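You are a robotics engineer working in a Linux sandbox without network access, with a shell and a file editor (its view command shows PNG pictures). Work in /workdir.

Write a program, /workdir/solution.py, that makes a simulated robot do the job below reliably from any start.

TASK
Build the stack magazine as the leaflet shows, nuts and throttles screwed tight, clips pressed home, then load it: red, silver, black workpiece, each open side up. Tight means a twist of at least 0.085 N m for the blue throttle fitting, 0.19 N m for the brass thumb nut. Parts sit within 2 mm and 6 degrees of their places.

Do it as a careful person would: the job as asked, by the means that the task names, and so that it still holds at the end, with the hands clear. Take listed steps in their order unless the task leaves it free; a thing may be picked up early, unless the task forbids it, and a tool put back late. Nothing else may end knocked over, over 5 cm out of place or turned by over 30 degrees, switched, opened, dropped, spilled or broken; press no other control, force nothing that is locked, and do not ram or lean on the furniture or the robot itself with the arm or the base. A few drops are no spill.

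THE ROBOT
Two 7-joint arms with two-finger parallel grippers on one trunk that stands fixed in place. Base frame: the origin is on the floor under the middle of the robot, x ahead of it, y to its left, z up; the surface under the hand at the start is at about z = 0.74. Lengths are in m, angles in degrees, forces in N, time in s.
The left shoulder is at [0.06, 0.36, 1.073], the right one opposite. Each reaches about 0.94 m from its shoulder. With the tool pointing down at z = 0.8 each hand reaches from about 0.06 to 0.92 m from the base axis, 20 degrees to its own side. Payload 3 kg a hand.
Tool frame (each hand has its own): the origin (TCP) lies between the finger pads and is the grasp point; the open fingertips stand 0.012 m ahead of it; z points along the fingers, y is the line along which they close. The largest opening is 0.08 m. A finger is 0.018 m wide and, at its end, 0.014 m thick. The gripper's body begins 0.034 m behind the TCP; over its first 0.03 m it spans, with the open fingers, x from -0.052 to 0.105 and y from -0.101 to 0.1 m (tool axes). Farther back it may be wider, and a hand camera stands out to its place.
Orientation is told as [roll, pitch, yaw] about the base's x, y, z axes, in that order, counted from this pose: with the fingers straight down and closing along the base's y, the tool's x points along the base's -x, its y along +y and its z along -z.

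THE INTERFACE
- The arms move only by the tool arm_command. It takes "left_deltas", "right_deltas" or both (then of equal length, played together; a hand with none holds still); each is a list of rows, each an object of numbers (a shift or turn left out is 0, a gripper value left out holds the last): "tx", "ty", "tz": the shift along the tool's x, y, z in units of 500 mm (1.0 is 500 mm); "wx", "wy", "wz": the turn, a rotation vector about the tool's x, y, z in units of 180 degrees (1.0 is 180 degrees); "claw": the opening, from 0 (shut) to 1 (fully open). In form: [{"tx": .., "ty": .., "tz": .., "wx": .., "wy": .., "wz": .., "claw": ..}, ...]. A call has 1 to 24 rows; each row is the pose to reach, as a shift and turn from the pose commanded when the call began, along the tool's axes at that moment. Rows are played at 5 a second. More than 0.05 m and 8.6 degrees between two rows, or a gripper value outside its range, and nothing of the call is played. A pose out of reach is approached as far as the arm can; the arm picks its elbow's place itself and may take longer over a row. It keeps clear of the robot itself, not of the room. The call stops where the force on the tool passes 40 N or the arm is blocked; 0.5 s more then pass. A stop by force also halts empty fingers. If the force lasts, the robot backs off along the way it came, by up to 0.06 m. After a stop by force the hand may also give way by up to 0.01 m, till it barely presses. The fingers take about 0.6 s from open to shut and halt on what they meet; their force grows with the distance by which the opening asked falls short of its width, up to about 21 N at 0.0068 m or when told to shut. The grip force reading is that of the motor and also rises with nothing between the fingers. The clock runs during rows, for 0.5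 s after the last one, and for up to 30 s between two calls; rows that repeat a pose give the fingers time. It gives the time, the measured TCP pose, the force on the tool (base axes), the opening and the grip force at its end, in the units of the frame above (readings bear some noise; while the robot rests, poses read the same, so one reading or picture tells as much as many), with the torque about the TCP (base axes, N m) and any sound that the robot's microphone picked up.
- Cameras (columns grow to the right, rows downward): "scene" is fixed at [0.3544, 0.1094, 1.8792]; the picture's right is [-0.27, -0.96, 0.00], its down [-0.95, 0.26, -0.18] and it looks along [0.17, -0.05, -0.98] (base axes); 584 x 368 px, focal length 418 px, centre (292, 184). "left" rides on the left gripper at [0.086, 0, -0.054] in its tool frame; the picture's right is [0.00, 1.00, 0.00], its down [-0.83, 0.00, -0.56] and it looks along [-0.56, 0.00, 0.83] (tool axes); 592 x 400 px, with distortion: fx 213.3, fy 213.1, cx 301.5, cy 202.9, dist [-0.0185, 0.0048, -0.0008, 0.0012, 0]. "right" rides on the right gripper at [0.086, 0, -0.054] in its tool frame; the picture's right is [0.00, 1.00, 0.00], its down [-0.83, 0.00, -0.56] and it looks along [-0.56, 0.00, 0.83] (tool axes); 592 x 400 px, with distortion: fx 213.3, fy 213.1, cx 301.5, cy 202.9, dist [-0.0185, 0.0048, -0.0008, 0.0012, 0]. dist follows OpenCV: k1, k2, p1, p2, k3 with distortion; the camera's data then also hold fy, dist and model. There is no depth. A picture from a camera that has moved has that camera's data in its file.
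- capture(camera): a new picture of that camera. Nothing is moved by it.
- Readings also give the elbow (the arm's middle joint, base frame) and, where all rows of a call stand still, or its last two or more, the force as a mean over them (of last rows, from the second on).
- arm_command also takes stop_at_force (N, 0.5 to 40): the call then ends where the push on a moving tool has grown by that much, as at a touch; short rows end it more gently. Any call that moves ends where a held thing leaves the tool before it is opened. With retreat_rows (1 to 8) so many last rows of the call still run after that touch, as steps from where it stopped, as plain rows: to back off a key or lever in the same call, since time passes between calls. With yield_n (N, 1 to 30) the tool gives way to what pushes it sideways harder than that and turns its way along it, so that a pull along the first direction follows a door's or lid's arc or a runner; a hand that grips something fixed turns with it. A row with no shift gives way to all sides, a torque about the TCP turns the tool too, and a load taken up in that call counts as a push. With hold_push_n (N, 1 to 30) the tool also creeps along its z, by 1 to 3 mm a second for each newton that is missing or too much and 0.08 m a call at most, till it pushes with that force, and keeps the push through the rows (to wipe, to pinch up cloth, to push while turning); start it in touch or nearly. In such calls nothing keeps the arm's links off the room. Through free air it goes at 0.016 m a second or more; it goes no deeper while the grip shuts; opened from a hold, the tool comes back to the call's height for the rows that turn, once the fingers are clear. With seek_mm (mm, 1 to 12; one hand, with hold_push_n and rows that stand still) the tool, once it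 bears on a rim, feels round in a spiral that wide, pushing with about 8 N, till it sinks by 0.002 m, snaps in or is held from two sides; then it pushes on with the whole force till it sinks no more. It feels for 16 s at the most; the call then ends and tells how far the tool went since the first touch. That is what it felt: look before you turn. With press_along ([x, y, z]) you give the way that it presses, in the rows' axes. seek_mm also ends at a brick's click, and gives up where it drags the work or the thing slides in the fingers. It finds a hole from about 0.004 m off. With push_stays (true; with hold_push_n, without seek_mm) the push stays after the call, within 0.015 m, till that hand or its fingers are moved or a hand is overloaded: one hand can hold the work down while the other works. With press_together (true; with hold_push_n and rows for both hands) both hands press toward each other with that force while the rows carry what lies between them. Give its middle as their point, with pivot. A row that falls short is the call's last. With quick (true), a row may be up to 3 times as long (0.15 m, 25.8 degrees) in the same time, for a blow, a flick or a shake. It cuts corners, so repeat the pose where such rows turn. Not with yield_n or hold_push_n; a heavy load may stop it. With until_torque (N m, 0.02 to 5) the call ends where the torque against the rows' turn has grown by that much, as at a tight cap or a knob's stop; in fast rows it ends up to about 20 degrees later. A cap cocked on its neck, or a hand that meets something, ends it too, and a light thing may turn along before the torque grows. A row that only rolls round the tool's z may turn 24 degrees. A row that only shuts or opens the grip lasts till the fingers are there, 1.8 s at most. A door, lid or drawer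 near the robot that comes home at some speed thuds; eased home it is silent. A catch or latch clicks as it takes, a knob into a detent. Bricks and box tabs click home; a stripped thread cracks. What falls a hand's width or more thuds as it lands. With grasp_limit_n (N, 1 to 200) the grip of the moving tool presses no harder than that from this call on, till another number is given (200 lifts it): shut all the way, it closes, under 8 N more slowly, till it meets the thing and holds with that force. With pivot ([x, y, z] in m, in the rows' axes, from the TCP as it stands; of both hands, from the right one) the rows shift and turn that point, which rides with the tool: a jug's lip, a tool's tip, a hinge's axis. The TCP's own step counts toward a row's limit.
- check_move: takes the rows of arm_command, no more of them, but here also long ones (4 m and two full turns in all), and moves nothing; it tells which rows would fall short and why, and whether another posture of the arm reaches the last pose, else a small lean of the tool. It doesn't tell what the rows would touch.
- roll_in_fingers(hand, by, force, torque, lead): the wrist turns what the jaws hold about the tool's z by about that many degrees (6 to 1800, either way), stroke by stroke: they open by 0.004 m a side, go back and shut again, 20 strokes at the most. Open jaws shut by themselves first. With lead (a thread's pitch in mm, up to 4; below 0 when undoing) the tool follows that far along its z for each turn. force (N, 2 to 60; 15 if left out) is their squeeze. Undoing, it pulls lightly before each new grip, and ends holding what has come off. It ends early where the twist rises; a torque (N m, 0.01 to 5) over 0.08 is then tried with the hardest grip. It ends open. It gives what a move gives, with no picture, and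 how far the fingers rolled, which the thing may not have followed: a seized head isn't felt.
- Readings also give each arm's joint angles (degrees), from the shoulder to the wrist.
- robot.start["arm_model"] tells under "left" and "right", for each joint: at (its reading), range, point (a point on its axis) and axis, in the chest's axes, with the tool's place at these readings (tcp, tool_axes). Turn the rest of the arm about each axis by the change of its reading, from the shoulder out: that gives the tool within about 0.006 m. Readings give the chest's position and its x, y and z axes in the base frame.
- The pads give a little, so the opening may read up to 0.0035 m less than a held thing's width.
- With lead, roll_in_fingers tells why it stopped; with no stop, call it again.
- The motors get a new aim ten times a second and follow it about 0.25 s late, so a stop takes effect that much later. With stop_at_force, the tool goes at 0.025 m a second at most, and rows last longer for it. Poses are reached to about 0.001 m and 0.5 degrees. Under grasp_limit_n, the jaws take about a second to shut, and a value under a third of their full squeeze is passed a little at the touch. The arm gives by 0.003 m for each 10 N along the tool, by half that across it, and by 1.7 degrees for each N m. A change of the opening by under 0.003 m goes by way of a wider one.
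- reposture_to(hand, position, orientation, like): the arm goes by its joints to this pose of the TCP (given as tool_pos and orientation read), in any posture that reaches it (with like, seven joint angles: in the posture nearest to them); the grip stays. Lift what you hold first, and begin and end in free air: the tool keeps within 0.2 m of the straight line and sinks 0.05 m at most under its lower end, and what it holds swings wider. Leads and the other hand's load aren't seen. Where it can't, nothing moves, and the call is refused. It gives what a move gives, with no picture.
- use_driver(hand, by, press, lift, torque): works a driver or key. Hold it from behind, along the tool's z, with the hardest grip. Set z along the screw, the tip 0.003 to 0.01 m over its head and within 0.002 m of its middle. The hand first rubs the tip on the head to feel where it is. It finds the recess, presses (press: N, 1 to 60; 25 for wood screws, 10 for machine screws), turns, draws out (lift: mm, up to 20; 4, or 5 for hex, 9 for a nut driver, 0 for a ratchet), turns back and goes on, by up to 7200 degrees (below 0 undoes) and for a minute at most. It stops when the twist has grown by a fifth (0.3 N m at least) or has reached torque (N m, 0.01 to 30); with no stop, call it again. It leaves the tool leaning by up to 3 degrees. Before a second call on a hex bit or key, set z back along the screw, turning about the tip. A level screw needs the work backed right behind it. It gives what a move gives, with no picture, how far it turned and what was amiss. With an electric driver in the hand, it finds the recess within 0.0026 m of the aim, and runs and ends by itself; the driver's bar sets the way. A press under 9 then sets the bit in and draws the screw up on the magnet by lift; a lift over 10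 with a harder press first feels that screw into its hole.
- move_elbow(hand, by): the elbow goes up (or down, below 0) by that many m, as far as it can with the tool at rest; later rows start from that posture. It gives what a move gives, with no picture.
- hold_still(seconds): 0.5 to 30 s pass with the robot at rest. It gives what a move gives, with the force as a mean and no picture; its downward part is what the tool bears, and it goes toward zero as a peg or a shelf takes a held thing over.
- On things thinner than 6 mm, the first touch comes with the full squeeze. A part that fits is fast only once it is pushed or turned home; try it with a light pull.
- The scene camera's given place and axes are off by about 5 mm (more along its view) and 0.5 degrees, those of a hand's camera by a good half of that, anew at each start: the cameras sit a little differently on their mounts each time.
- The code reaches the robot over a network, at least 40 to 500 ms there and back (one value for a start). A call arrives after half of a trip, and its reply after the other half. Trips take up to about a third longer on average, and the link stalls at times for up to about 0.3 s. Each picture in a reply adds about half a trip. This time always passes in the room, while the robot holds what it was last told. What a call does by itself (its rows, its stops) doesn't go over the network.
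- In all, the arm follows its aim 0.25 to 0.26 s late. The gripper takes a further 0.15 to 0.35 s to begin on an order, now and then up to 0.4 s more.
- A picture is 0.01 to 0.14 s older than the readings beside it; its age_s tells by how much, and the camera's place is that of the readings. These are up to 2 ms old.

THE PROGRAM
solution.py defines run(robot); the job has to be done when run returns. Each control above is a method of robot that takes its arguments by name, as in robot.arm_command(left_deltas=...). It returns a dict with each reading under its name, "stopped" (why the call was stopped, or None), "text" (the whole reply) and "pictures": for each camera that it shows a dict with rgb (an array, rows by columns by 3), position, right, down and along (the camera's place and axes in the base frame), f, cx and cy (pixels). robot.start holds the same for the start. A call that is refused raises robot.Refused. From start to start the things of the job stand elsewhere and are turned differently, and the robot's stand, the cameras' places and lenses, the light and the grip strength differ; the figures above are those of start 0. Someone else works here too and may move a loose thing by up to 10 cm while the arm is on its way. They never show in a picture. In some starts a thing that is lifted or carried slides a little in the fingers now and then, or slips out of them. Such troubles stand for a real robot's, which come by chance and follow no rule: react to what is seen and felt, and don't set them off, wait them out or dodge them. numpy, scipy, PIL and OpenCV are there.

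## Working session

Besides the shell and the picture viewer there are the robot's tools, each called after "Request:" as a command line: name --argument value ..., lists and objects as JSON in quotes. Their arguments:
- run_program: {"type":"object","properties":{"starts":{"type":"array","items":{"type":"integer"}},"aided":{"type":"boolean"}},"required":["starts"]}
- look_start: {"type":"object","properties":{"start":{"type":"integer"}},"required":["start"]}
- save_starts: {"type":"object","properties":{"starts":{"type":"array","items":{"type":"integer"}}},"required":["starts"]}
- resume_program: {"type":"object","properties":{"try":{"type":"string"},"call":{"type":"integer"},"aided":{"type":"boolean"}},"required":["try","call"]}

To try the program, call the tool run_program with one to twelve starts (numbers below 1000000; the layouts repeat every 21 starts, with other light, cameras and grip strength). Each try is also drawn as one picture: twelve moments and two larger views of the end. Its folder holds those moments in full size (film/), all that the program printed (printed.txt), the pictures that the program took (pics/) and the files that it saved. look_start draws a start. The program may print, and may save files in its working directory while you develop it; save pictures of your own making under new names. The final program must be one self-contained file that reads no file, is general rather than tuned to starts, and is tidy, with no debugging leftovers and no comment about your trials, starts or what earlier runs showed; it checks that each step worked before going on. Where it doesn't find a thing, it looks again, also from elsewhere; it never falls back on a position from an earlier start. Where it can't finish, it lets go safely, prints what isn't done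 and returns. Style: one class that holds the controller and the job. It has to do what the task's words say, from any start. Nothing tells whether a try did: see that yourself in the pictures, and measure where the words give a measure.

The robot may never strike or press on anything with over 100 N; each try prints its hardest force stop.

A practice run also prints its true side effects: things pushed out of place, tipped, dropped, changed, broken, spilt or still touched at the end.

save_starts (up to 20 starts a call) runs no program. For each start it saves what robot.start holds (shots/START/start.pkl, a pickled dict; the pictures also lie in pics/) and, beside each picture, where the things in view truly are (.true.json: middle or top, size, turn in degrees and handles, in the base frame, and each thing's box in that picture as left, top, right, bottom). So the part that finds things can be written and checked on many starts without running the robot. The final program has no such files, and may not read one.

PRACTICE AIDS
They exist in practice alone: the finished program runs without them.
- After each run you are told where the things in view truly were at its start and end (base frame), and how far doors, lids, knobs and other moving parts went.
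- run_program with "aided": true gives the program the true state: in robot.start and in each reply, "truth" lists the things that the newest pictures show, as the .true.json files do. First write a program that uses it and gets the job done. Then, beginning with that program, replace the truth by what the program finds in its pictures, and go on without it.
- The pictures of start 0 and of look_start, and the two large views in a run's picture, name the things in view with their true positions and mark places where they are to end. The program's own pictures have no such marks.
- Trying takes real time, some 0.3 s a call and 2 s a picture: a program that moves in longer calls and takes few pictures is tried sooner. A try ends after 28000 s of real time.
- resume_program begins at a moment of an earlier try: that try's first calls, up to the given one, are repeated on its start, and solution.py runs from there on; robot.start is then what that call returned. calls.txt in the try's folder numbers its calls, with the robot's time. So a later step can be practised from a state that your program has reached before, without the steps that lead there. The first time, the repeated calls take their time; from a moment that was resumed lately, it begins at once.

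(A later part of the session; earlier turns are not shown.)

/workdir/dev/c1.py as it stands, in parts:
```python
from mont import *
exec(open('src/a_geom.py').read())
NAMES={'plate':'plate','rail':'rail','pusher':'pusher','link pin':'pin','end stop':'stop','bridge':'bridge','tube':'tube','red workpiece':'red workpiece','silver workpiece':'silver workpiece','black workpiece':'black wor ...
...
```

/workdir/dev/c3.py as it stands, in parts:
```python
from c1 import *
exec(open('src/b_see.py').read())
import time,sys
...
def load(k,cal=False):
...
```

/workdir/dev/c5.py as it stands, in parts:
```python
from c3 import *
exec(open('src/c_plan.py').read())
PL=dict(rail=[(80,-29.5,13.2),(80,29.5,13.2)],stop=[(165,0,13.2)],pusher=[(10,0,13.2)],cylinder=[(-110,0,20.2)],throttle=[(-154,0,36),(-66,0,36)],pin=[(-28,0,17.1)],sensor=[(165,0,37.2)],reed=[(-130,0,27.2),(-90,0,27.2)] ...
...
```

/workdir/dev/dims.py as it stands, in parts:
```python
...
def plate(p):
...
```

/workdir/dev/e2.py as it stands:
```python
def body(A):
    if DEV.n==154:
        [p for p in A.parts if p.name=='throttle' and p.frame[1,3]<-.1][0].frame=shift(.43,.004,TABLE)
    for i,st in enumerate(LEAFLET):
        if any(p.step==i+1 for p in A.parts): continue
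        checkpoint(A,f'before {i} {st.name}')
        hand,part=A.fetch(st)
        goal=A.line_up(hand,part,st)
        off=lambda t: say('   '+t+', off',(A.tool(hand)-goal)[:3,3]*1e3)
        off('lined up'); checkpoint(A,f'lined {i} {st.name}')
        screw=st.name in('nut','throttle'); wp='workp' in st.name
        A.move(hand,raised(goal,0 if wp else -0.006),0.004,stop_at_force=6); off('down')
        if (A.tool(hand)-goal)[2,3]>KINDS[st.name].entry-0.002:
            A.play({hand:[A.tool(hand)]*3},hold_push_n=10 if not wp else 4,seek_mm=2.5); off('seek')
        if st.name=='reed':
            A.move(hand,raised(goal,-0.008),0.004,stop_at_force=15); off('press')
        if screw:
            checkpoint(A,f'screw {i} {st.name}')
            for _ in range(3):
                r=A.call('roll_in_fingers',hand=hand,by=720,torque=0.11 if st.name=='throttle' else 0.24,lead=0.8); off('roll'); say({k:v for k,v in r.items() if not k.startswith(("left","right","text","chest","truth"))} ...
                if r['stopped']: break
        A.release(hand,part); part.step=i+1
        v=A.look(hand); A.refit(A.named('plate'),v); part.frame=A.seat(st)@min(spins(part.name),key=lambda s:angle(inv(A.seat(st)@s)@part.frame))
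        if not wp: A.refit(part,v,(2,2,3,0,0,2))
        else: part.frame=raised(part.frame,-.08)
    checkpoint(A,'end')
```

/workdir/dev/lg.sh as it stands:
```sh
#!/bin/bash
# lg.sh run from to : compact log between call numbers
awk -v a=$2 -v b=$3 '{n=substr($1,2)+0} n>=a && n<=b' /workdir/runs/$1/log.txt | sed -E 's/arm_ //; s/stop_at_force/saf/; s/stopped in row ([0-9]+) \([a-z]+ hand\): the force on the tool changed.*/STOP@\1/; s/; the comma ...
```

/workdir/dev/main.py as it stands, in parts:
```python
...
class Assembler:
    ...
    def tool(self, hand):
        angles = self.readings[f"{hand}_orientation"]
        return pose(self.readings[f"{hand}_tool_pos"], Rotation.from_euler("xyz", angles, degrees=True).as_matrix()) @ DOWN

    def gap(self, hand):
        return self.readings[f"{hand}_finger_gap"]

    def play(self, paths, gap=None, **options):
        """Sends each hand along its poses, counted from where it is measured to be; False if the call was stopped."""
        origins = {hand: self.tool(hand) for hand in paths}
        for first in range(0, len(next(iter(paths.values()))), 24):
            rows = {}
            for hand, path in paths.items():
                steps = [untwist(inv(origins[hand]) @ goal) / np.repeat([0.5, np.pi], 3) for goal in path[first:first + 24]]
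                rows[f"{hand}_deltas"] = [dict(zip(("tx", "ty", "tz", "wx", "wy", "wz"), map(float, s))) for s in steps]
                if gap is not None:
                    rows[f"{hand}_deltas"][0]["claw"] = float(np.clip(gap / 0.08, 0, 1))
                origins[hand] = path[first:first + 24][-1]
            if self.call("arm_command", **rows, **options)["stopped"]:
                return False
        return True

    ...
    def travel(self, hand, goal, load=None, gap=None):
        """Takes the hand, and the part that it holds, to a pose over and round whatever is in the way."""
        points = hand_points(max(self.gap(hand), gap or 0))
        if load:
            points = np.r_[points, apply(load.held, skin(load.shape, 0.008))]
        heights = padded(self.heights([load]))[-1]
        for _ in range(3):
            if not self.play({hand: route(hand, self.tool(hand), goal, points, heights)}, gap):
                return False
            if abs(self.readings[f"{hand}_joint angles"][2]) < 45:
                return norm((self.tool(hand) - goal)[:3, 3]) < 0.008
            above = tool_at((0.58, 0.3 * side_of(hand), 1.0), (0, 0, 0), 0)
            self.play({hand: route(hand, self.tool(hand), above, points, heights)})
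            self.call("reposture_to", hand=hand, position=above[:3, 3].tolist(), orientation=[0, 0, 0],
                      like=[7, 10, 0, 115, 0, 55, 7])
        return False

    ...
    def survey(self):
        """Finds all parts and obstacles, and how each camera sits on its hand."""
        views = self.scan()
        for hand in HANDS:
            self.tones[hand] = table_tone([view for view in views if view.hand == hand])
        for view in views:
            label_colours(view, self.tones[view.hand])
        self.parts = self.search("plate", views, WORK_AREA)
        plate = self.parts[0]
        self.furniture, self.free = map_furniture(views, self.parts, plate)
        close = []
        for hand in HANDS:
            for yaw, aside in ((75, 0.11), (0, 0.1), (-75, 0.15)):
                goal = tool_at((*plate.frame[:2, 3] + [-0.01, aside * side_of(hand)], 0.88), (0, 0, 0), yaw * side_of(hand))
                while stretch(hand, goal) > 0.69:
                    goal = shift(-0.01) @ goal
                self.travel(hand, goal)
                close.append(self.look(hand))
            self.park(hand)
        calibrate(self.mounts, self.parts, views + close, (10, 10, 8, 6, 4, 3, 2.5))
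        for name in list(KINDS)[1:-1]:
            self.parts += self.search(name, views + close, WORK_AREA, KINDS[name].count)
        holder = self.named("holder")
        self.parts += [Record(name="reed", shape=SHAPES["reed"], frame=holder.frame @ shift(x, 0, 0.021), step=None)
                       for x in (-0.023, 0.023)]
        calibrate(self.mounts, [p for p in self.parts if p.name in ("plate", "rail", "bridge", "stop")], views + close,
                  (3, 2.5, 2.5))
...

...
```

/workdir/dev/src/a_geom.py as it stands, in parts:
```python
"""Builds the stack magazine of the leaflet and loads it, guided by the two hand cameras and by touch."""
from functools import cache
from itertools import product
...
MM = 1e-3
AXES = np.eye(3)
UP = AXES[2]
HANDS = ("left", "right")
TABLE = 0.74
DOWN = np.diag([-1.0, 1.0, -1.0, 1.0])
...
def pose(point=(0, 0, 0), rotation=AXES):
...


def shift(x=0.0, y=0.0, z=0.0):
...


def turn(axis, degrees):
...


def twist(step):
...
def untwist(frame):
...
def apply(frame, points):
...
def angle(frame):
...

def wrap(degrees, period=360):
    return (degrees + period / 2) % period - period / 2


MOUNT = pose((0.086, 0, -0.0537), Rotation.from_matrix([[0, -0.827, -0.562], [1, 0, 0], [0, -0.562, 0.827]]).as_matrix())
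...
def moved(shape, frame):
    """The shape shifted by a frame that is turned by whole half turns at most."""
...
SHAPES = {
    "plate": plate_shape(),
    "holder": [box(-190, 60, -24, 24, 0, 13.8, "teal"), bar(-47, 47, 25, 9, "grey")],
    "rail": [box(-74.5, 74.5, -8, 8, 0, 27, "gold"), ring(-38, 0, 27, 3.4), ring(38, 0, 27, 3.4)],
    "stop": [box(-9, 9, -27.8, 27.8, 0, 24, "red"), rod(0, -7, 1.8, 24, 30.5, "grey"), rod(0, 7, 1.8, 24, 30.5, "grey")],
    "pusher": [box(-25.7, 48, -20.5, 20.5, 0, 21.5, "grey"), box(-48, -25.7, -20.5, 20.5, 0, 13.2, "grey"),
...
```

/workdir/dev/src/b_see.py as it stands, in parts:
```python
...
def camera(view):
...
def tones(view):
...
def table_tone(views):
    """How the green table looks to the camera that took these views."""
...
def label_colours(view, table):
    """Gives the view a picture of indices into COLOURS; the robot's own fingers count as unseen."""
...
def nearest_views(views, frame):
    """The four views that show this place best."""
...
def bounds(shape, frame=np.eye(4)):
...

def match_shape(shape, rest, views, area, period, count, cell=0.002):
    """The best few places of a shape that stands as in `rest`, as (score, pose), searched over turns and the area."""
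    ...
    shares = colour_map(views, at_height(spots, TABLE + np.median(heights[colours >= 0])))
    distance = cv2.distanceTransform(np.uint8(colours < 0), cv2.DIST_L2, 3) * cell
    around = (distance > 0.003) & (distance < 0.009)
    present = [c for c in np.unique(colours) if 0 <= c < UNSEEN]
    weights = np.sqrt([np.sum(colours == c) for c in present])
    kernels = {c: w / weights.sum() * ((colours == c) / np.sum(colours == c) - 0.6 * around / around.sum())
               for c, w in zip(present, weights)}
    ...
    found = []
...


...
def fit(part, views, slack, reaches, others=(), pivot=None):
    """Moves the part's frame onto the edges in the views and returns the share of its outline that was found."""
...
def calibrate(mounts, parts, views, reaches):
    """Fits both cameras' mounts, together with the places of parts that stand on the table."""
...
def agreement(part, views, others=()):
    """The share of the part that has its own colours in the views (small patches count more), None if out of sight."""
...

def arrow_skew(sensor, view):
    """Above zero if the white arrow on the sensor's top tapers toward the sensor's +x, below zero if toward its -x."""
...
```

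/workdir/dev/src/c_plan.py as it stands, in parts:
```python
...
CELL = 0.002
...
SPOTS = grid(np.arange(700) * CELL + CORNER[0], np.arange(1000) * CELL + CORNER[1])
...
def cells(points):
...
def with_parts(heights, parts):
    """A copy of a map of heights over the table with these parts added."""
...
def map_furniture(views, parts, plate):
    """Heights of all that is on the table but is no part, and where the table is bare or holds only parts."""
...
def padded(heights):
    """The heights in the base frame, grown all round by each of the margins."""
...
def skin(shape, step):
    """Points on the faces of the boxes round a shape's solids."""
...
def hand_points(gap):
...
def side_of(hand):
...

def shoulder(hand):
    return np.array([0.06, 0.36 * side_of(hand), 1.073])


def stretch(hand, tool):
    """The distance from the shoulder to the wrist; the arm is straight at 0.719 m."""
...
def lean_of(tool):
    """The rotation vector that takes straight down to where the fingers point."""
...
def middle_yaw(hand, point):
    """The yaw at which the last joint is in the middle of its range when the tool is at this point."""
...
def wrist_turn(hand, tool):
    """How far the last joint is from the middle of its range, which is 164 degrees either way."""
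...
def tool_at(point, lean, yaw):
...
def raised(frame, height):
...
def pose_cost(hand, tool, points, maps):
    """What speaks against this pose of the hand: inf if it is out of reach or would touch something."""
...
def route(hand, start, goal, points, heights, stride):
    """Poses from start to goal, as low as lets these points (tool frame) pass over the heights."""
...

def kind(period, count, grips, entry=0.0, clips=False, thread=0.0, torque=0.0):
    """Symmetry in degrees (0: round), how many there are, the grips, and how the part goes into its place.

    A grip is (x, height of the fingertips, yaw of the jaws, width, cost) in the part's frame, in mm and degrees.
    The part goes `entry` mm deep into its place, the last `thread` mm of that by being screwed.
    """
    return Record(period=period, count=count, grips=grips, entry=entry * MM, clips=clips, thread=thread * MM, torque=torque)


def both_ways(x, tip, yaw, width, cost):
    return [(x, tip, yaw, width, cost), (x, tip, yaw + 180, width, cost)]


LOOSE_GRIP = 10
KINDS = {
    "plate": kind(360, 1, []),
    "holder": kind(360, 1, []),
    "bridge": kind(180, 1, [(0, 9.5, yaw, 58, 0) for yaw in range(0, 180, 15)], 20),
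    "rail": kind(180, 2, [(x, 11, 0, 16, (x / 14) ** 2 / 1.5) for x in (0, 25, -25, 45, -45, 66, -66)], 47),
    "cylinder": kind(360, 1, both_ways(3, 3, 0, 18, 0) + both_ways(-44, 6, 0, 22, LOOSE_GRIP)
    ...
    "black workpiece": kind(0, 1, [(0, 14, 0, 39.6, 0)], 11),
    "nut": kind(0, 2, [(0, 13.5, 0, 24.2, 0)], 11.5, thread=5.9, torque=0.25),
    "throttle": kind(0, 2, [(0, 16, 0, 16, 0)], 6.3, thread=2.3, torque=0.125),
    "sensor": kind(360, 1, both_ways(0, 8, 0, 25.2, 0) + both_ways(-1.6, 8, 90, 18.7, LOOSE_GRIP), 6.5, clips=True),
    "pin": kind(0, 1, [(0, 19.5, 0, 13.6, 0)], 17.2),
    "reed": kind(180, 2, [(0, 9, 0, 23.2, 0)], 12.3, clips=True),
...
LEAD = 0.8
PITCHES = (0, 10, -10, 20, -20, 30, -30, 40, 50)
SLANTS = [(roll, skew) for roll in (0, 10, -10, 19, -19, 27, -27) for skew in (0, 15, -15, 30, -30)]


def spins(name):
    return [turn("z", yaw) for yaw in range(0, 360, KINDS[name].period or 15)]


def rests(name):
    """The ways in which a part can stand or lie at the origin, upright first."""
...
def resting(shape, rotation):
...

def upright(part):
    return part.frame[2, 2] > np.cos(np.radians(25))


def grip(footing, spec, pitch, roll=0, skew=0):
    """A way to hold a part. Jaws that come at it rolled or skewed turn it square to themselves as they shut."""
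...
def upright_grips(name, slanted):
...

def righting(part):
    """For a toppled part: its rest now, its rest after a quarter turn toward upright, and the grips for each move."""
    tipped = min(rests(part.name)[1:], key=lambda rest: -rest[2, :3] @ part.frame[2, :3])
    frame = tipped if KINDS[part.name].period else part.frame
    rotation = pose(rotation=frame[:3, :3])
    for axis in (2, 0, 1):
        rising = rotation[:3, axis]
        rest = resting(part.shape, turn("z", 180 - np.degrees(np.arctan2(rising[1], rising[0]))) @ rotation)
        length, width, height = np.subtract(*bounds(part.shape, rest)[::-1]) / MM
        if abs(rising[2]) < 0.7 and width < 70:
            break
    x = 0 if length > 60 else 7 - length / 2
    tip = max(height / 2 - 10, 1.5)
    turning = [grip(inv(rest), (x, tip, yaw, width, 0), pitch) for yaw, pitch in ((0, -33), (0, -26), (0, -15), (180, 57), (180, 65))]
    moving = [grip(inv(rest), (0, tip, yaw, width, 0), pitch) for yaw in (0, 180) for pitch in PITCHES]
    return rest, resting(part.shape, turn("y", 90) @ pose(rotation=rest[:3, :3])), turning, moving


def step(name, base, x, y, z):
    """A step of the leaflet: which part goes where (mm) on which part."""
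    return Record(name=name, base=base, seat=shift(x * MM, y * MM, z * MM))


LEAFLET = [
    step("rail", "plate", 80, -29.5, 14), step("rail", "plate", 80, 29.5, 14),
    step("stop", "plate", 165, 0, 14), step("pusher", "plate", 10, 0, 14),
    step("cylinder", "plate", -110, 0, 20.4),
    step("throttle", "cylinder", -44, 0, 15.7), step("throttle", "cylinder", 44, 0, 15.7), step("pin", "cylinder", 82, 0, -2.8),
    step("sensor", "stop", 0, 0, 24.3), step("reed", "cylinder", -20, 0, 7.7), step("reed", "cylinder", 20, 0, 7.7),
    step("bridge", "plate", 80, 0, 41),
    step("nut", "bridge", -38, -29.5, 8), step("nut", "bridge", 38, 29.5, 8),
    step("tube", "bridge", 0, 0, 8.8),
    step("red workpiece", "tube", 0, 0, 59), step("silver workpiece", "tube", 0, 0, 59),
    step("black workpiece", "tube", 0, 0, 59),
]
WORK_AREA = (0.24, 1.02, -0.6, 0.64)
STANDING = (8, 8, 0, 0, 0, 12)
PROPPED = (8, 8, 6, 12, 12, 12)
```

View /workdir/start0/pics/000_scene.png

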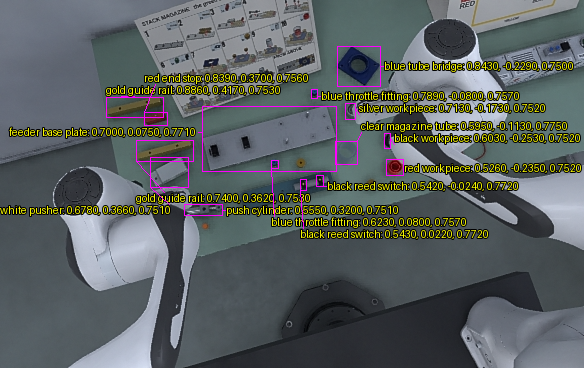

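```bash
cd /workdir; for r in 008_start1 009_start1 010_start1 011_start1; do echo $r; grep -h "roll" runs/$r/log.txt | cut -c1-460 | head -12; done; dev/lg.sh 012_start1 282 320 230 | grep -v checkpoint
```

```text
008_start1
009_start1
010_start1
011_start1
[173] 386s roll l 0 {'hand': 'left', 'by': 720, 'torque': 0.11, 'lead': 1.0} at [671.9 195.1 804.3] [  0.3   0.4 -61.4] F [0.3, 0.3, -0.7] M [0.03, -0.01, 0.0] gap 27.1 0.1 fingers rolled: 720.0 strokes: 6 | q [9, 37, 6, 107, -7, 36, -41]
[173]    roll, off [-0.51  0.17  0.37]
[173] {'stopped': None, 'time': 385.8, 'fingers rolled': 720.0, 'strokes': 6, 'truth': [{'name': 'feeder base plate', 'centre': [0.67, 0.041, 0.771], 'size': [0.36, 0.096, 0.061], 'yaw': -91.0, 'tilt': 0, 'foot_top_z': [0.74, 0.801]}, {'name': 'gold guide rail', 'centre': [0.699, -0.039, 0.767], 'size': [0.15, 0.016, 0.027], 'yaw': -91.0, 'tilt': 0, 'foot_top_z': [0.754, 0.781]}, {'name': 'gold guide rail', 'centre': [0.64, -0.038, 0.767], 'size': [0.15, 0
[174] 415s roll l 0 {'hand': 'left', 'by': 720, 'torque': 0.11, 'lead': 1.0} at [672.1 194.7 803.9] [ -0.7   0.2 176.4] F [-0.8, 0.0, 0.0] M [0.03, 0.01, 0.04] gap 27.7 0.2 fingers rolled: 314.0 strokes: 4 stopped: the twist at the wrist rose to the torque asked for | q [-14, 42, 31, 106, -33, 41, -147]
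[174]    roll, off [-0.31 -0.23 -0.03]
[174] {'stopped': 'the twist at the wrist rose to the torque asked for', 'time': 415.0, 'fingers rolled': 314.0, 'strokes': 4, 'truth': [{'name': 'feeder base plate', 'centre': [0.67, 0.041, 0.771], 'size': [0.36, 0.096, 0.061], 'yaw': -91.0, 'tilt': 0, 'foot_top_z': [0.74, 0.801]}, {'name': 'gold guide rail', 'centre': [0.699, -0.039, 0.767], 'size': [0.15, 0.016, 0.027], 'yaw': -91.0, 'tilt': 0, 'foot_top_z': [0.754, 0.781]}, {'name': 'gold guide rail', 
[191] 484s roll l 0 {'hand': 'left', 'by': 720, 'torque': 0.11, 'lead': 1.0} at [671.3 105.4 811.4] [ -0.4 -10.4 118.9] F [0.1, 0.2, -1.1] M [-0.03, 0.0, -0.01] gap 27.1 0.0 fingers rolled: 720.0 strokes: 5 | q [-6, 52, 38, 90, -41, 61, -194]
[191]    roll, off [ 0.44 -1.31  5.71]
[191] {'stopped': None, 'time': 483.6, 'fingers rolled': 720.0, 'strokes': 5, 'truth': [{'name': 'feeder base plate', 'centre': [0.67, 0.041, 0.771], 'size': [0.36, 0.096, 0.061], 'yaw': -91.0, 'tilt': 0, 'foot_top_z': [0.74, 0.801]}, {'name': 'gold guide rail', 'centre': [0.698, -0.039, 0.767], 'size': [0.15, 0.016, 0.027], 'yaw': -91.0, 'tilt': 0, 'foot_top_z': [0.754, 0.781]}, {'name': 'gold guide rail', 'centre': [0.639, -0.038, 0.767], 'size': [0.15, 
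[192] 520s roll l 0 {'hand': 'left', 'by': 720, 'torque': 0.11, 'lead': 1.0} at [671.4 105.4 812.2] [  -9.9    0.  -153.7] F [0.0, 0.2, 0.1] M [-0.01, 0.02, -0.02] gap 24.5 0.1 fingers rolled: 313.0 strokes: 4 stopped: the twist at the wrist rose to the torque asked for | q [4, 46, 24, 92, -28, 56, -113]
[192]    roll, off [ 0.54 -1.31  6.51]
[192] {'stopped': 'the twist at the wrist rose to the torque asked for', 'time': 520.5, 'fingers rolled': 313.0, 'strokes': 4, 'truth': [{'name': 'feeder base plate', 'centre': [0.67, 0.041, 0.771], 'size': [0.36, 0.096, 0.061], 'yaw': -91.0, 'tilt': 0, 'foot_top_z': [0.74, 0.801]}, {'name': 'gold guide rail', 'centre': [0.698, -0.039, 0.767], 'size': [0.15, 0.016, 0.027], 'yaw': -91.0, 'tilt': 0, 'foot_top_z': [0.754, 0.781]}, {'name': 'gold guide rail', 
[282] 664s r 18 gap: 80.0 at [805.9 -328.3 825.3] [-0.2 0.1 45. ] F [-0.1,0.7,-0.6] M [0.0,-0.07,0.02] gap 79.8 0.1 | q [-2,53,7,74,-7,53,-39]
[283] fit nut sup 0.92 agr 0.86 moved [-0.04 0.83 0. 0. -0. -0. ] at [805.24 -327.89 740. ] 0.0
[284] 666s r 3 saf: 10,gap: 36.2 at [806. -328.4 786.9] [-0.2 0.1 45. ] F [0.4,0.5,-0.4] M [-0.01,-0.01,0.02] gap 36.5 0.0 | q 
[285] 667s r 4 saf: 6 at [804.8 -327. 770.7] [0.3 0. 45. ] F [0.4,-0.2,0.2] M [-0.03,0.01,0.0] gap 36.5 0.0 | q 
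[286] 668s r 3 saf: 6 at [805.9 -327.9 763.4] [-0.4 -0.3 45. ] F [0.9,0.4,-0.5] M [0.02,-0.02,0.02] gap 36.5 0.1 | q 
[287] 670s r 1 gap: 0.0 at [805.7 -327.8 762.4] [-0.4 -0.3 45. ] F [-0.3,-0.4,0.9] M [0.05,-0.03,-0.01] gap 23.9 39.0 | q 
[288] 671s r 4 at [806. -327.6 793. ] [-0.3 -0.3 45. ] F [-0.6,0.4,-0.7] M [0.0,-0.01,0.02] gap 23.9 38.7 | q 
[289] 676s r 20 at [639.9 -1.4 844.8] [-0.2 -0.3 119.3] F [-0.3,0.1,-0.9] M [-0.02,0.01,0.0] gap 23.9 39.3 | q [11,42,24,95,-22,47,-75]
[290] fit nut held sup 0.78 agr 0.94 moved [0.11 0.23 -0.02 -0.22 -0.4 0.02] at [640.09 -1.72 822.46] 119.3
[290] fit plate sup 0.70 agr 0.84 moved [-0.18 -0.38 -0. -0. 0. -0.14] at [670. 40.9 740. ] -90.9
[291] 677s r 3 at [638.9 0.5 834. ] [-0.7 -0.3 119.2] F [0.7,-0.2,-0.5] M [-0.02,-0.01,-0.02] gap 23.9 39.1 | q 
[292] 678s r 4 at [639.3 -0.1 827.3] [-0.7 0.2 119.3] F [-0.5,0.6,0.1] M [-0.02,-0.01,0.02] gap 23.9 39.0 | q 
[292] lined up,off [-0.4 0.09 15.92]
[293] 680s r 6 saf: 6 at [639.1 0.1 817.3] [-0.6 0.2 119.2] F [1.4,0.5,-0.8] M [0.02,0.01,0.01] gap 23.9 38.5 STOP@4
[293] down,off [-0.6 0.29 5.92]
[294] 722s roll r 0 hand: right,by: 720,torque: 0.24,lead: 0.8 at [639.7 -0.6 816.3] [0.2 -0.5 -61.1] F [0.4,0.1,-1.0] M [-0.04,0.01,0.03] gap 38.4 0.1 fingers rolled: 720.0 strokes: 5 | q [40,43,-10,95,9,43,88]
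[294] roll,off [-0. -0.41 4.92]
[294] stopped: None,time: 722.0,fingers rolled: 720.0,strokes: 5,pictures: 
[295] 773s roll r 0 hand: right,by: 720,torque: 0.24,lead: 0.8 at [639.7 -1.1 814.9] [-0.2 -0.6 -61.7] F [0.8,1.2,0.0] M [0.0,-0.04,-0.02] gap 38.2 0.0 fingers rolled: 720.0 strokes: 5 | q [40,43,-9,95,8,43,89]
[295] roll,off [-0. -0.91 3.52]
[295] stopped: None,time: 773.0,fingers rolled: 720.0,strokes: 5,pictures: 
[296] 824s roll r 0 hand: right,by: 720,torque: 0.24,lead: 0.8 at [639.6 -0.8 813.4] [-0.6 -0.6 -62.3] F [0.4,0.2,-0.3] M [0.0,-0.01,-0.03] gap 38.1 0.0 fingers rolled: 720.0 strokes: 5 | q [40,43,-9,94,8,44,89]
[296] roll,off [-0.1 -0.61 2.02]
[296] stopped: None,time: 823.9,fingers rolled: 720.0,strokes: 5,pictures: 
[297] 825s r 1 gap: 32.2 at [639.6 -0.8 813.4] [-0.6 -0.6 -62.3] F [0.3,0.2,0.2] M [0.03,0.01,-0.02] gap 32.1 0.2 | q 
[298] 826s r 4 at [639.9 -1.1 843.2] [-0.6 -0.6 -62.3] F [0.9,0.0,-0.5] M [-0.01,-0.05,0.01] gap 32.1 0.0 | q 
[299] 828s r 3 gap: 80.0 at [639.9 -1.6 873.5] [-0.6 -0.6 -62.3] F [0.3,0.1,-0.1] M [0.04,0.01,-0.04] gap 80.1 0.0 | q 
[300] fit plate sup 0.61 agr 0.91 moved [-0.65 0.09 -0. -0. -0. 0.26] at [670.1 41.55 740. ] -90.6
[300] fit nut sup 0.86 agr 0.85 moved [-0.46 -0.26 1.05 0. -0. 0. ] at [639.71 0.14 790.05] -60.6
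[301] 834s r 24 gap: 80.0 at [574.6 -271.4 823.2] [0.1 -9.9 60. ] F [0.4,0.7,0.5] M [-0.04,0.0,0.02] gap 80.1 0.1 | q [-9,21,17,137,6,17,-59]
[302] fit nut sup 0.87 agr 0.87 moved [-0.07 0.6 0. 0. -0. 0. ] at [573.76 -272.21 740. ] 0.0
[303] 836s r 3 saf: 10,gap: 36.2 at [574.3 -271.7 790. ] [-0.1 -10.2 60. ] F [0.5,0.1,0.3] M [0.01,0.01,0.0] gap 35.6 0.1 | q 
[304] 838s r 4 saf: 6 at [573. -272.4 772.6] [0.2 -9.8 60. ] F [-0.4,0.1,-0.6] M [0.0,-0.03,0.0] gap 35.6 0.0 | q 
[305] 839s r 3 saf: 6 at [573.8 -273.4 763.7] [-0.1 -10.2 60. ] F [0.9,-0.7,0.3] M [-0.01,0.04,-0.01] gap 35.6 0.1 | q 
[306] 840s r 1 gap: 0.0 at [573.5 -273.6 763.1] [-0.1 -10.2 60. ] F [0.1,0.8,0.1] M [0.02,0.0,-0.01] gap 24.0 39.2 | q 
[307] 842s r 4 at [573.8 -272.9 793.9] [0. -10.2 60. ] F [-1.2,0.5,-1.5] M [0.0,-0.04,-0.01] gap 24.0 39.3 | q 
[308] 846s r 18 at [699.3 -77.5 843.3] [-0.1 -10.1 119.3] F [0.0,-0.1,-0.3] M [0.04,-0.01,-0.01] gap 24.0 38.6 | q [0,46,26,89,-12,50,-92]
[309] fit nut held sup 0.76 agr 0.67 moved [-0.16 0.18 -0.23 -0.15 -0.36 -0.02] at [698.61 -76.17 820.55] 119.4
[309] fit plate sup 0.51 agr 0.83 moved [-0.5 -1.03 0. -0. 0. 0.19] at [669.07 42.07 740. ] -90.4
[310] 847s r 3 at [698.1 -77.7 834.3] [-0.1 -10. 119.8] F [-1.3,0.2,-0.5] M [0.0,0.03,-0.02] gap 24.0 39.2 | q 
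[311] 849s r 4 at [699. -77.7 827.5] [-0.4 -9.7 119.5] F [-0.9,-0.1,-0.6] M [0.01,0.02,0.02] gap 24.0 38.9 | q 
[311] lined up,off [0.42 -0.37 15.65]
[312] 850s r 6 saf: 6 at [698.5 -77.7 822.6] [-0.3 -9.7 119.5] F [0.3,0.7,-0.3] M [0.01,0.04,0.01] gap 24.0 38.9 STOP@3
[312] down,off [-0.08 -0.37 10.75]
[313] 855s r 3 hold_push_n: 10,seek_mm: 2.5 at [698. -78.5 818.1] [-0.3 -9.7 119.3] F [1.8,0.3,-1.1] M [-0.02,0.05,-0.02] gap 24.0 39.3 went [-0.0006,-0.0007,-0.0044] stopped in row 3 (right hand): it sank and bears again,or is he
[313] seek,off [-0.58 -1.17 6.25]
[314] 898s roll r 0 hand: right,by: 720,torque: 0.24,lead: 0.8 at [697.3 -79.2 816.3] [1.3 9.6 -60.8] F [-0.1,0.3,0.0] M [0.02,0.01,0.02] gap 38.0 0.0 fingers rolled: 720.0 strokes: 5 | q [26,45,-5,90,19,46,70]
[314] roll,off [-1.28 -1.87 4.45]
[314] stopped: None,time: 898.3,fingers rolled: 720.0,strokes: 5,pictures: 
[315] 951s roll r 0 hand: right,by: 720,torque: 0.24,lead: 0.8 at [697.2 -79.3 814.9] [1.3 9.6 -60.8] F [-0.9,-0.1,0.1] M [-0.03,-0.01,-0.02] gap 38.0 0.1 fingers rolled: 720.0 strokes: 5 | q [26,45,-4,91,18,46,71]
[315] roll,off [-1.38 -1.97 3.05]
[315] stopped: None,time: 950.7,fingers rolled: 720.0,strokes: 5,pictures: 
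[316] 1002s roll r 0 hand: right,by: 720,torque: 0.24,lead: 0.8 at [696.4 -80. 814.6] [2.3 9.4 -61.6] F [-0.3,0.1,0.1] M [0.01,-0.01,-0.03] gap 38.0 0.1 fingers rolled: 720.0 strokes: 5 | q [26,44,-4,92,18,44,71]
[316] roll,off [-2.18 -2.67 2.75]
[316] stopped: None,time: 1002.0,fingers rolled: 720.0,strokes: 5,pictures: 
[317] 1004s r 1 gap: 32.2 at [696.4 -80. 814.6] [2.3 9.4 -61.6] F [-0.3,0.3,-0.3] M [0.0,0.03,0.01] gap 32.4 0.0 | q 
[318] 1005s r 4 at [696.6 -80.1 843.9] [2.3 9.4 -61.6] F [0.6,0.3,0.4] M [0.02,0.0,0.0] gap 32.4 0.1 | q 
[319] 1006s r 3 gap: 80.0 at [697.8 -79.8 874.8] [2.3 9.4 -61.6] F [-0.8,-0.1,0.5] M [0.02,-0.02,0.01] gap 80.0 0.0 | q 
[320] fit plate sup 0.40 agr 0.73 moved [0.73 0.31 0. 0. 0. 0.68] at [669.38 41.33 740. ] -89.7
[320] fit nut sup 0.90 agr 0.86 moved [-0.31 -2.8 -0.26 0. -0. -0. ] at [696.86 -77.67 788.74] -59.7
```

```bash
cd /workdir; grep -h -i "out of reach\|fell short\|falls short\|blocked" runs/*/log.txt | cut -c1-520 | head -8; cat runs/012_start1/printed.txt | tail -5; python -c "
import pickle
D=pickle.load(open('runs/012_start1/dev.pkl','rb'))
for k,h in D['truth'].items(): print(k,h[-1])
"; cat shots/0/pics/000_scene.true.json | head -c 1500
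```

```text
[155] 300s arm_ l 3  at [604.  -28.3 832.2] [  0.    8.  -90.3] F [0.5, 0.3, -0.7] M [0.01, 0.01, -0.02] gap 79.9 0.1 left hand out of reach, approached as far as the arm can: row 1 (row 1: joint 1 at its end (1 is at the shoulder); short by 0.011 m and 0.0 degrees) | q [164, -94, -90, 89, -96, 98, -18]
[156] 299s move l 0 {'hand': 'left', 'by': 0.4} at [670.4 148.3 896.7] [ -0.2  -0.1 -90.9] F [0.0, 0.3, -0.2] M [-0.04, -0.01, 0.01] gap 79.9 0.0 left hand out of reach, approached as far as the arm can: row 1 | q [162, -37, -138, 104, -31, 52, -53]
[157] 300s move l 0 {'hand': 'left', 'by': 0.4} at [670.3 148.2 896.7] [ -0.2  -0.1 -90.9] F [0.0, 0.6, 1.0] M [0.0, 0.03, 0.05] gap 79.9 0.1 left hand out of reach, approached as far as the arm can: row 1 | q [162, -37, -138, 104, -31, 52, -53]
[410] 905s arm_ l 6 {'gap': 20.0} at [620.2 400.9 870.3] [  0.  -43.    0.3] F [-0.2, -0.8, 0.4] M [-0.04, 0.01, 0.01] gap 20.3 0.1 left hand out of reach, approached as far as the arm can: row 3 (row 3: joint 6 at its end (1 is at the shoulder); short by 0.001 m and 4.0 degrees) stops so far: 1, the hardest at 47 N | q [-18, 25, 14, 145, 1, -33, -9]
[411] 906s arm_ l 21 {'stop_at_force': 4} at [621.3 401.3 868.4] [ -0.1 -43.    0.3] F [0.1, 0.2, -0.2] M [0.02, -0.04, 0.01] gap 20.3 0.0 left hand out of reach, approached as far as the arm can: row 1 (row 1: joint 6 at its end (1 is at the shoulder); short by 0.004 m and 0.0 degrees) stops so far: 1, the hardest at 47 N | q [-18, 26, 14, 145, 0, -33, -9]
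[412] 907s arm_ l 2  at [621.2 401.3 868.4] [ -0.1 -43.    0.3] F [0.6, 0.2, -0.2] M [-0.02, 0.01, 0.0] gap 20.3 0.0 left hand out of reach, approached as far as the arm can: row 1 (row 1: joint 6 at its end (1 is at the shoulder); short by 0.001 m and 4.0 degrees) stops so far: 1, the hardest at 47 N | q [-18, 26, 14, 145, 0, -33, -9]
[2] 7s arm_ l 8  at [ 551.   171.4 1049.6] [0. 0. 0.] F [0.0, 0.3, -0.5] M [-0.02, -0.04, 0.0] gap 80.3 0.0 left hand out of reach, approached as far as the arm can: row 7 (row 7: the arm would meet the other arm; short by 0.012 m and 0.0 degrees) | q [8, -2, 13, 125, 1, 58, 21]
[4] 8s arm_ l 2  at [ 550.9  171.6 1049.6] [0. 0. 0.] F [-0.8, 0.6, -0.6] M [0.04, -0.01, 0.0] gap 80.3 0.1 left hand out of reach, approached as far as the arm can: row 1 (row 1: the arm would meet the other arm; short by 0.012 m and 0.0 degrees) | q [8, -2, 13, 125, 1, 58, 21]
feeder base plate (385, [0.669, 0.041, 0.771], -91.0, 0)
gold guide rail (385, [0.638, -0.038, 0.767], -91.0, 0)
white pusher (385, [0.669, 0.031, 0.765], -91.0, 0)
orange link pin (385, [0.67, 0.069, 0.774], 151.0, 0)
red end stop (385, [0.666, -0.125, 0.77], 89.0, 0)
blue tube bridge (385, [0.668, -0.039, 0.791], -91.0, 0)
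clear magazine tube (385, [0.668, -0.039, 0.824], 14.0, 0)
red workpiece (385, [0.668, -0.038, 0.766], -172.0, 0)
silver workpiece (385, [0.49, -0.212, 0.752], 85.0, 0)
black workpiece (385, [0.668, -0.039, 0.791], -134.0, 0)
push cylinder (385, [0.67, 0.133, 0.771], -91.0, 0)
blue throttle fitting (385, [0.671, 0.195, 0.793], 9.0, 0)
black reed switch (385, [0.671, 0.171, 0.779], -91.0, 0)
{"time_s": 0.0, "things": [{"name": "feeder base plate", "centre": [0.7, 0.075, 0.771], "size": [0.36, 0.096, 0.061], "yaw": -90.0, "tilt": 0, "foot_top_z": [0.74, 0.801], "box": [202, 106, 336, 171]}, {"name": "gold guide rail", "centre": [0.74, 0.362, 0.753], "size": [0.15, 0.016, 0.027], "yaw": -90.0, "tilt": 0, "foot_top_z": [0.74, 0.767], "box": [136, 140, 193, 161]}, {"name": "gold guide rail", "centre": [0.886, 0.417, 0.753], "size": [0.15, 0.016, 0.027], "yaw": 89.0, "tilt": 0, "foot_top_z": [0.74, 0.767], "box": [106, 97, 163, 117]}, {"name": "white pusher", "centre": [0.678, 0.366, 0.751], "size": [0.096, 0.041, 0.022], "yaw": -77.0, "tilt": 0, "foot_top_z": [0.74, 0.762], "box": [150, 157, 188, 187]}, {"name": "orange link pin", "centre": [0.505, 0.301, 0.756], "size": [0.014, 0.014, 0.032], "yaw": -92.0, "tilt": 0, "foot_top_z": [0.74, 0.772]}, {"name": "red end stop", "centre": [0.839, 0.37, 0.756], "size": [0.018, 0.056, 0.031], "yaw": -179.0, "tilt": 0, "foot_top_z": [0.74, 0.771], "box": [144, 112, 167, 125]}, {"name": "blue tube bridge", "centre": [0.843, -0.229, 0.75], "size": [0.102, 0.078, 0.02], "yaw": 39.0, "tilt": 0, "foot_top_z": [0.74, 0.76], "box": [337, 46, 380, 86]}, {"name": "clear magazine tube", "centre": [0.595, -0.113, 0.775], "size": [0.05, 0.05, 0.07], "yaw": 138.0, "tilt": 0, "foot_top_z": [0.74, 0.81], "box": [335, 141, 357, 164]}, {"name": "red workpiece",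 "centre": [0.526, -0.235, 0.752], "size": [0.04, 0.04, 0.025], "yaw": 150.0, "tilt"
```

```bash
cd /workdir/dev; python - <<'EOF'
s=open('src/c_plan.py').read()
a=s.index('def righting(part):')
s=s[:a]+'''def righting(part):
    """For a toppled part: its rest now, its rest after a quarter turn toward upright, and the grips for each move."""
    tipped = min(rests(part.name)[1:], key=lambda rest: -rest[2, :3] @ part.frame[2, :3])
    rotation = pose(rotation=(tipped if KINDS[part.name].period or part.frame[2, 2] < -0.7 else part.frame)[:3, :3])
    for axis in (2, 0, 1):
        rising = rotation[:3, axis]
        rest = resting(part.shape, turn("z", 180 - np.degrees(np.arctan2(rising[1], rising[0]))) @ rotation)
        length, width, height = np.subtract(*bounds(part.shape, rest)[::-1]) / MM
        if abs(rising[2]) < 0.7 and width < 70:
            break
    x = 0 if length > 60 else 7 - length / 2
    tip = max(height / 2 - 10, 1.5)
    turning = [grip(inv(rest), (x, tip, yaw, width, 0), pitch) for yaw, pitch in QUARTER_TURNS]
    moving = [grip(inv(rest), (0, tip, yaw, width, 0), pitch) for yaw in (0, 180) for pitch in PITCHES]
    return rest, resting(part.shape, pose(rotation=np.rint((turn("y", 90) @ rest)[:3, :3]))), turning, moving


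def holds(name, frame, ways, maps, taking=True):
    """Those of the ways (hand, grip) that work on a part at this frame, each at its best turn, the cheapest first."""
    found, turns = [], spins(name, frame)
    for hand, grip in ways:
        tools = [frame @ spin @ (grip.approach if taking else grip.pose) for spin in turns]
        costs = [pose_cost(hand, tool, hand_points(grip.gap), maps) for tool in tools]
        best = np.argmin(costs)
        if costs[best] < np.inf:
            found.append(Record(cost=costs[best] + grip.cost, hand=hand, grip=grip, spin=turns[best]))
    return sorted(found, key=lambda hold: hold.cost)


def swings_free(part, hold, maps):
    """Whether the part meets nothing as slanted jaws turn it square."""
    swing, points = untwist(hold.grip.approach @ inv(hold.grip.pose)), skin(part.shape, 0.008)
    swept = np.concatenate([apply(part.frame @ hold.spin @ twist(swing * share), points) for share in (0.5, 1)])
    return maps[0][cells(swept)].max() < part.frame[2, 3] + 0.003


def best_of_each_hand(found):
    return [hold for hand in HANDS for hold in [h for h in found if h.hand == hand][:3]]


def cheapest(plans):
    return min(filter(None, plans), key=lambda plan: plan.cost, default=None)


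def step(name, x, y, z, base=None, fall=0.0):
    """A step of the leaflet: which part goes where on the plate (mm), on which other part, and how far it falls."""
    return Record(name=name, seat=shift(x * MM, y * MM, z * MM), base=base, fall=fall * MM)


def assembly(steps):
    return SHAPES["plate"] + [s for done in steps for s in moved(SHAPES[done.name], done.seat)]


LEAFLET = [
    step("rail", 80, -29.5, 14), step("rail", 80, 29.5, 14),
    step("stop", 165, 0, 14), step("pusher", 10, 0, 14),
    step("cylinder", -110, 0, 20.4),
    step("throttle", -154, 0, 36.1, "cylinder"), step("throttle", -66, 0, 36.1, "cylinder"),
    step("pin", -28, 0, 17.6, "cylinder"),
    step("sensor", 165, 0, 38.3, "stop"), step("reed", -130, 0, 28.1, "cylinder"), step("reed", -90, 0, 28.1, "cylinder"),
    step("bridge", 80, 0, 41),
    step("nut", 42, -29.5, 49), step("nut", 118, 29.5, 49),
    step("tube", 80, 0, 49.8, "bridge"),
    step("red workpiece", 80, 0, 14, "tube", 95), step("silver workpiece", 80, 0, 39, "tube", 70),
    step("black workpiece", 80, 0, 64, "tube", 45),
]
WORK_AREA = (0.24, 1.02, -0.6, 0.64)
STANDING = (8, 8, 0, 0, 0, 12)
PROPPED = (8, 8, 6, 12, 12, 12)
'''
s=s.replace('''def spins(name):
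    return [turn("z", yaw) for yaw in range(0, 360, KINDS[name].period or 15)]
''','''def upright(frame):
    return frame[2, 2] > np.cos(np.radians(25))


def spins(name, frame):
    """The turns about its own axis that leave a part at this frame as it is."""
    return [turn("z", yaw) for yaw in range(0, 360, (KINDS[name].period or 15) if upright(frame) else 360)]
''').replace('''def upright(part):
    return part.frame[2, 2] > np.cos(np.radians(25))


''','').replace('''SLANTS = [''','''QUARTER_TURNS = ((0, -33), (0, -26), (0, -15), (180, 57), (180, 65))
SLANTS = [''').replace('[(0, 13.5, 0, 24.2, 0)]','[(0, 14.5, 0, 24.2, 0)]')
s=s.replace('''def both_ways(''','''def new_part(name, frame, carrier=None):
    return Record(name=name, shape=SHAPES[name], frame=frame, carrier=carrier, lost=False, misses=[])


def both_ways(''')
open('src/c_plan.py','w').write(s)
EOF
cat > src/d_job.py <<'EOF'


class Assembler:
    """Drives both arms through the leaflet's steps and keeps track of where every loose part is."""

    def __init__(self, robot):
        self.robot = robot
        self.readings = dict(robot.start)
        self.mounts = {hand: MOUNT.copy() for hand in HANDS}
        self.tones = {}
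        self.parts, self.done = [], []
        self.furniture = np.zeros(SPOTS.shape[:2], np.float32)
        self.plate = self.free = self.load = None
        self.snapped = False

    # ------------------------------------------------------------ arms

    def call(self, control, **arguments):
        """Works one of the robot's controls, and notices if the held part is gone afterwards."""
        reply = getattr(self.robot, control)(**arguments)
        self.readings.update(reply)
        self.snapped |= "snap" in str(reply.get("heard", ""))
        if self.load and self.gap(self.load.hand) < self.load.width - 0.006:
            part, self.load = self.load, None
            part.frame, part.lost = self.tool(part.hand) @ part.held, True
            raise RuntimeError(f"the {part.name} slipped out of the fingers")
        return reply

    def tool(self, hand):
        rotation = Rotation.from_euler("xyz", self.readings[f"{hand}_orientation"], degrees=True).as_matrix()
        return pose(self.readings[f"{hand}_tool_pos"], rotation) @ DOWN

    def gap(self, hand):
        return self.readings[f"{hand}_finger_gap"]

    def play(self, paths, gap=None, **options):
        """Sends each hand along its poses, counted from where it is measured to be; False if the call was stopped."""
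        origins = {hand: self.tool(hand) for hand in paths}
        for first in range(0, len(next(iter(paths.values()))), 24):
            rows = {}
            for hand, path in paths.items():
                goals = path[first:first + 24]
                steps = [untwist(inv(origins[hand]) @ goal) / np.repeat([0.5, np.pi], 3) for goal in goals]
                rows[f"{hand}_deltas"] = [dict(zip(("tx", "ty", "tz", "wx", "wy", "wz"), map(float, s))) for s in steps]
                if gap is not None:
                    rows[f"{hand}_deltas"][0]["claw"] = float(np.clip(gap / 0.08, 0, 1))
                origins[hand] = goals[-1]
            stopped = self.call("arm_command", **rows, **options)["stopped"]
            if stopped or any(norm((self.tool(hand) - origins[hand])[:3, 3]) > 0.015 for hand in paths):
                return False
        return True

    def line(self, hand, goal, stride):
        start = self.tool(hand)
        way, spin = (goal - start)[:3, 3], untwist(inv(start) @ goal)[3:]
        count = int(max(norm(way) / stride, np.degrees(norm(spin)) / 6)) + 1
        return [shift(*way * k / count) @ start @ twist(np.r_[0, 0, 0, spin * k / count]) for k in range(1, count + 1)]

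    def move(self, hand, goal, stride=0.015, **options):
        return self.play({hand: self.line(hand, goal, stride)}, **options)

    def lift(self, hand, height, stride=0.015, **options):
        return self.move(hand, raised(self.tool(hand), height), stride, **options)

    def set_gap(self, hand, gap):
        self.play({hand: [self.tool(hand)]}, gap)

    def heights(self, *without):
        return with_parts(self.furniture, [p for p in self.parts if not any(p is other for other in without)])

    def follow_route(self, hand, goal, gap=None):
        """An empty hand goes high over the table; one that carries a part goes lower and more slowly."""
        points, floor, stride = hand_points(round(max(self.gap(hand), gap or 0), 3)), 0.08, 0.04
        if self.load and self.load.hand == hand:
            points, floor, stride = np.r_[points, apply(self.load.held, skin(self.load.shape, 0.008))], 0.025, 0.025
        heights = np.maximum(padded(self.heights(self.load))[-1], TABLE + floor)
        return self.play({hand: route(hand, self.tool(hand), goal, points, heights, stride)}, gap)

    def travel(self, hand, goal, gap=None):
        """Takes the hand to a pose, over and round whatever is in the way; an arm that is wound up is unwound first."""
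        for attempt in range(3):
            if attempt or abs(self.readings[f"{hand}_joint angles"][2]) > 75:
                aloft = tool_at((0.62, 0.3 * side_of(hand), 1.05), (0, 0, 0), 0)
                self.lift(hand, 0.04)
                self.follow_route(hand, aloft)
                self.call("reposture_to", hand=hand, position=aloft[:3, 3].tolist(), orientation=[0, 0, 0],
                          like=[0, 10, 0, 115, 0, 55, 0])
            if self.follow_route(hand, goal, gap):
                return
        raise RuntimeError(f"the {hand} arm was held up on its way")

    def park(self, hand):
        rest = tool_at((0.58, 0.56 * side_of(hand), 1.05), (0, 0, 0), 0)
        if norm((self.tool(hand) - rest)[:3, 3]) > 0.03:
            self.travel(hand, rest)

    def approach(self, hand, goal):
        """Clears the other arm away and takes this one's open hand to the goal."""
        self.park(other_hand(hand))
        self.travel(hand, goal, None if self.load else 0.08)

    # ------------------------------------------------------------ eyes

    def look(self, hand):
        picture = self.robot.capture(camera=hand)["pictures"][hand]
        axes = np.array([picture["right"], picture["down"], picture["along"]]).T
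        told = pose(picture["position"], Rotation.from_matrix(axes).as_matrix()) @ inv(MOUNT)
        apart = untwist(inv(told) @ self.tool(hand))
        image = cv2.GaussianBlur(np.float32(picture["rgb"]), (0, 0), 0.6)
        view = Record(hand=hand, tool=told @ twist(apart / 2 * (norm(apart[:3]) < 0.0015)), mount=self.mounts[hand],
                      gap=self.gap(hand), image=image, level=float(np.median(image)), fx=picture["f"],
                      fy=picture.get("fy", picture["f"]), cx=picture["cx"], cy=picture["cy"],
                      dist=picture.get("dist", np.zeros(5)))
        if hand in self.tones:
            label_colours(view, self.tones[hand])
        return view

    def look_from(self, hand, point, yaw):
        """A view with the fingers straight down at this point, or as near to it as the arm reaches."""
        goal = tool_at(point, (0, 0, 0), yaw)
        while stretch(hand, goal) > 0.69:
            goal = shift(-0.01) @ goal
        self.approach(hand, goal)
        return self.look(hand)

    def look_round(self, point):
        """Three views of the table round a point."""
        hand = self.load.hand if self.load else nearer_hand(point)
        x, y = max(point[0], 0.42), np.clip(point[1], -0.45, 0.45)
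        return [self.look_from(hand, (x + ahead, y + aside, TABLE + 0.17), 0)
                for ahead, aside in ((-0.03, 0.09), (0.07, 0), (-0.03, -0.09))]

    def scan(self):
        """Views of the whole table, from both hands at once."""
        views = []
        for x, y in ((0.38, 0.42), (0.38, 0.17), (0.58, 0.17), (0.76, 0.17), (0.76, 0.41), (0.58, 0.42)):
            paths = {hand: self.line(hand, tool_at((x, y * side_of(hand), 1.045), (0, 0, 0), 0), 0.04) for hand in HANDS}
            rows = max(map(len, paths.values())) + 1
            self.play({hand: path + path[-1:] * (rows - len(path)) for hand, path in paths.items()})
            views += [self.look(hand) for hand in HANDS]
        return views

    def others(self, part):
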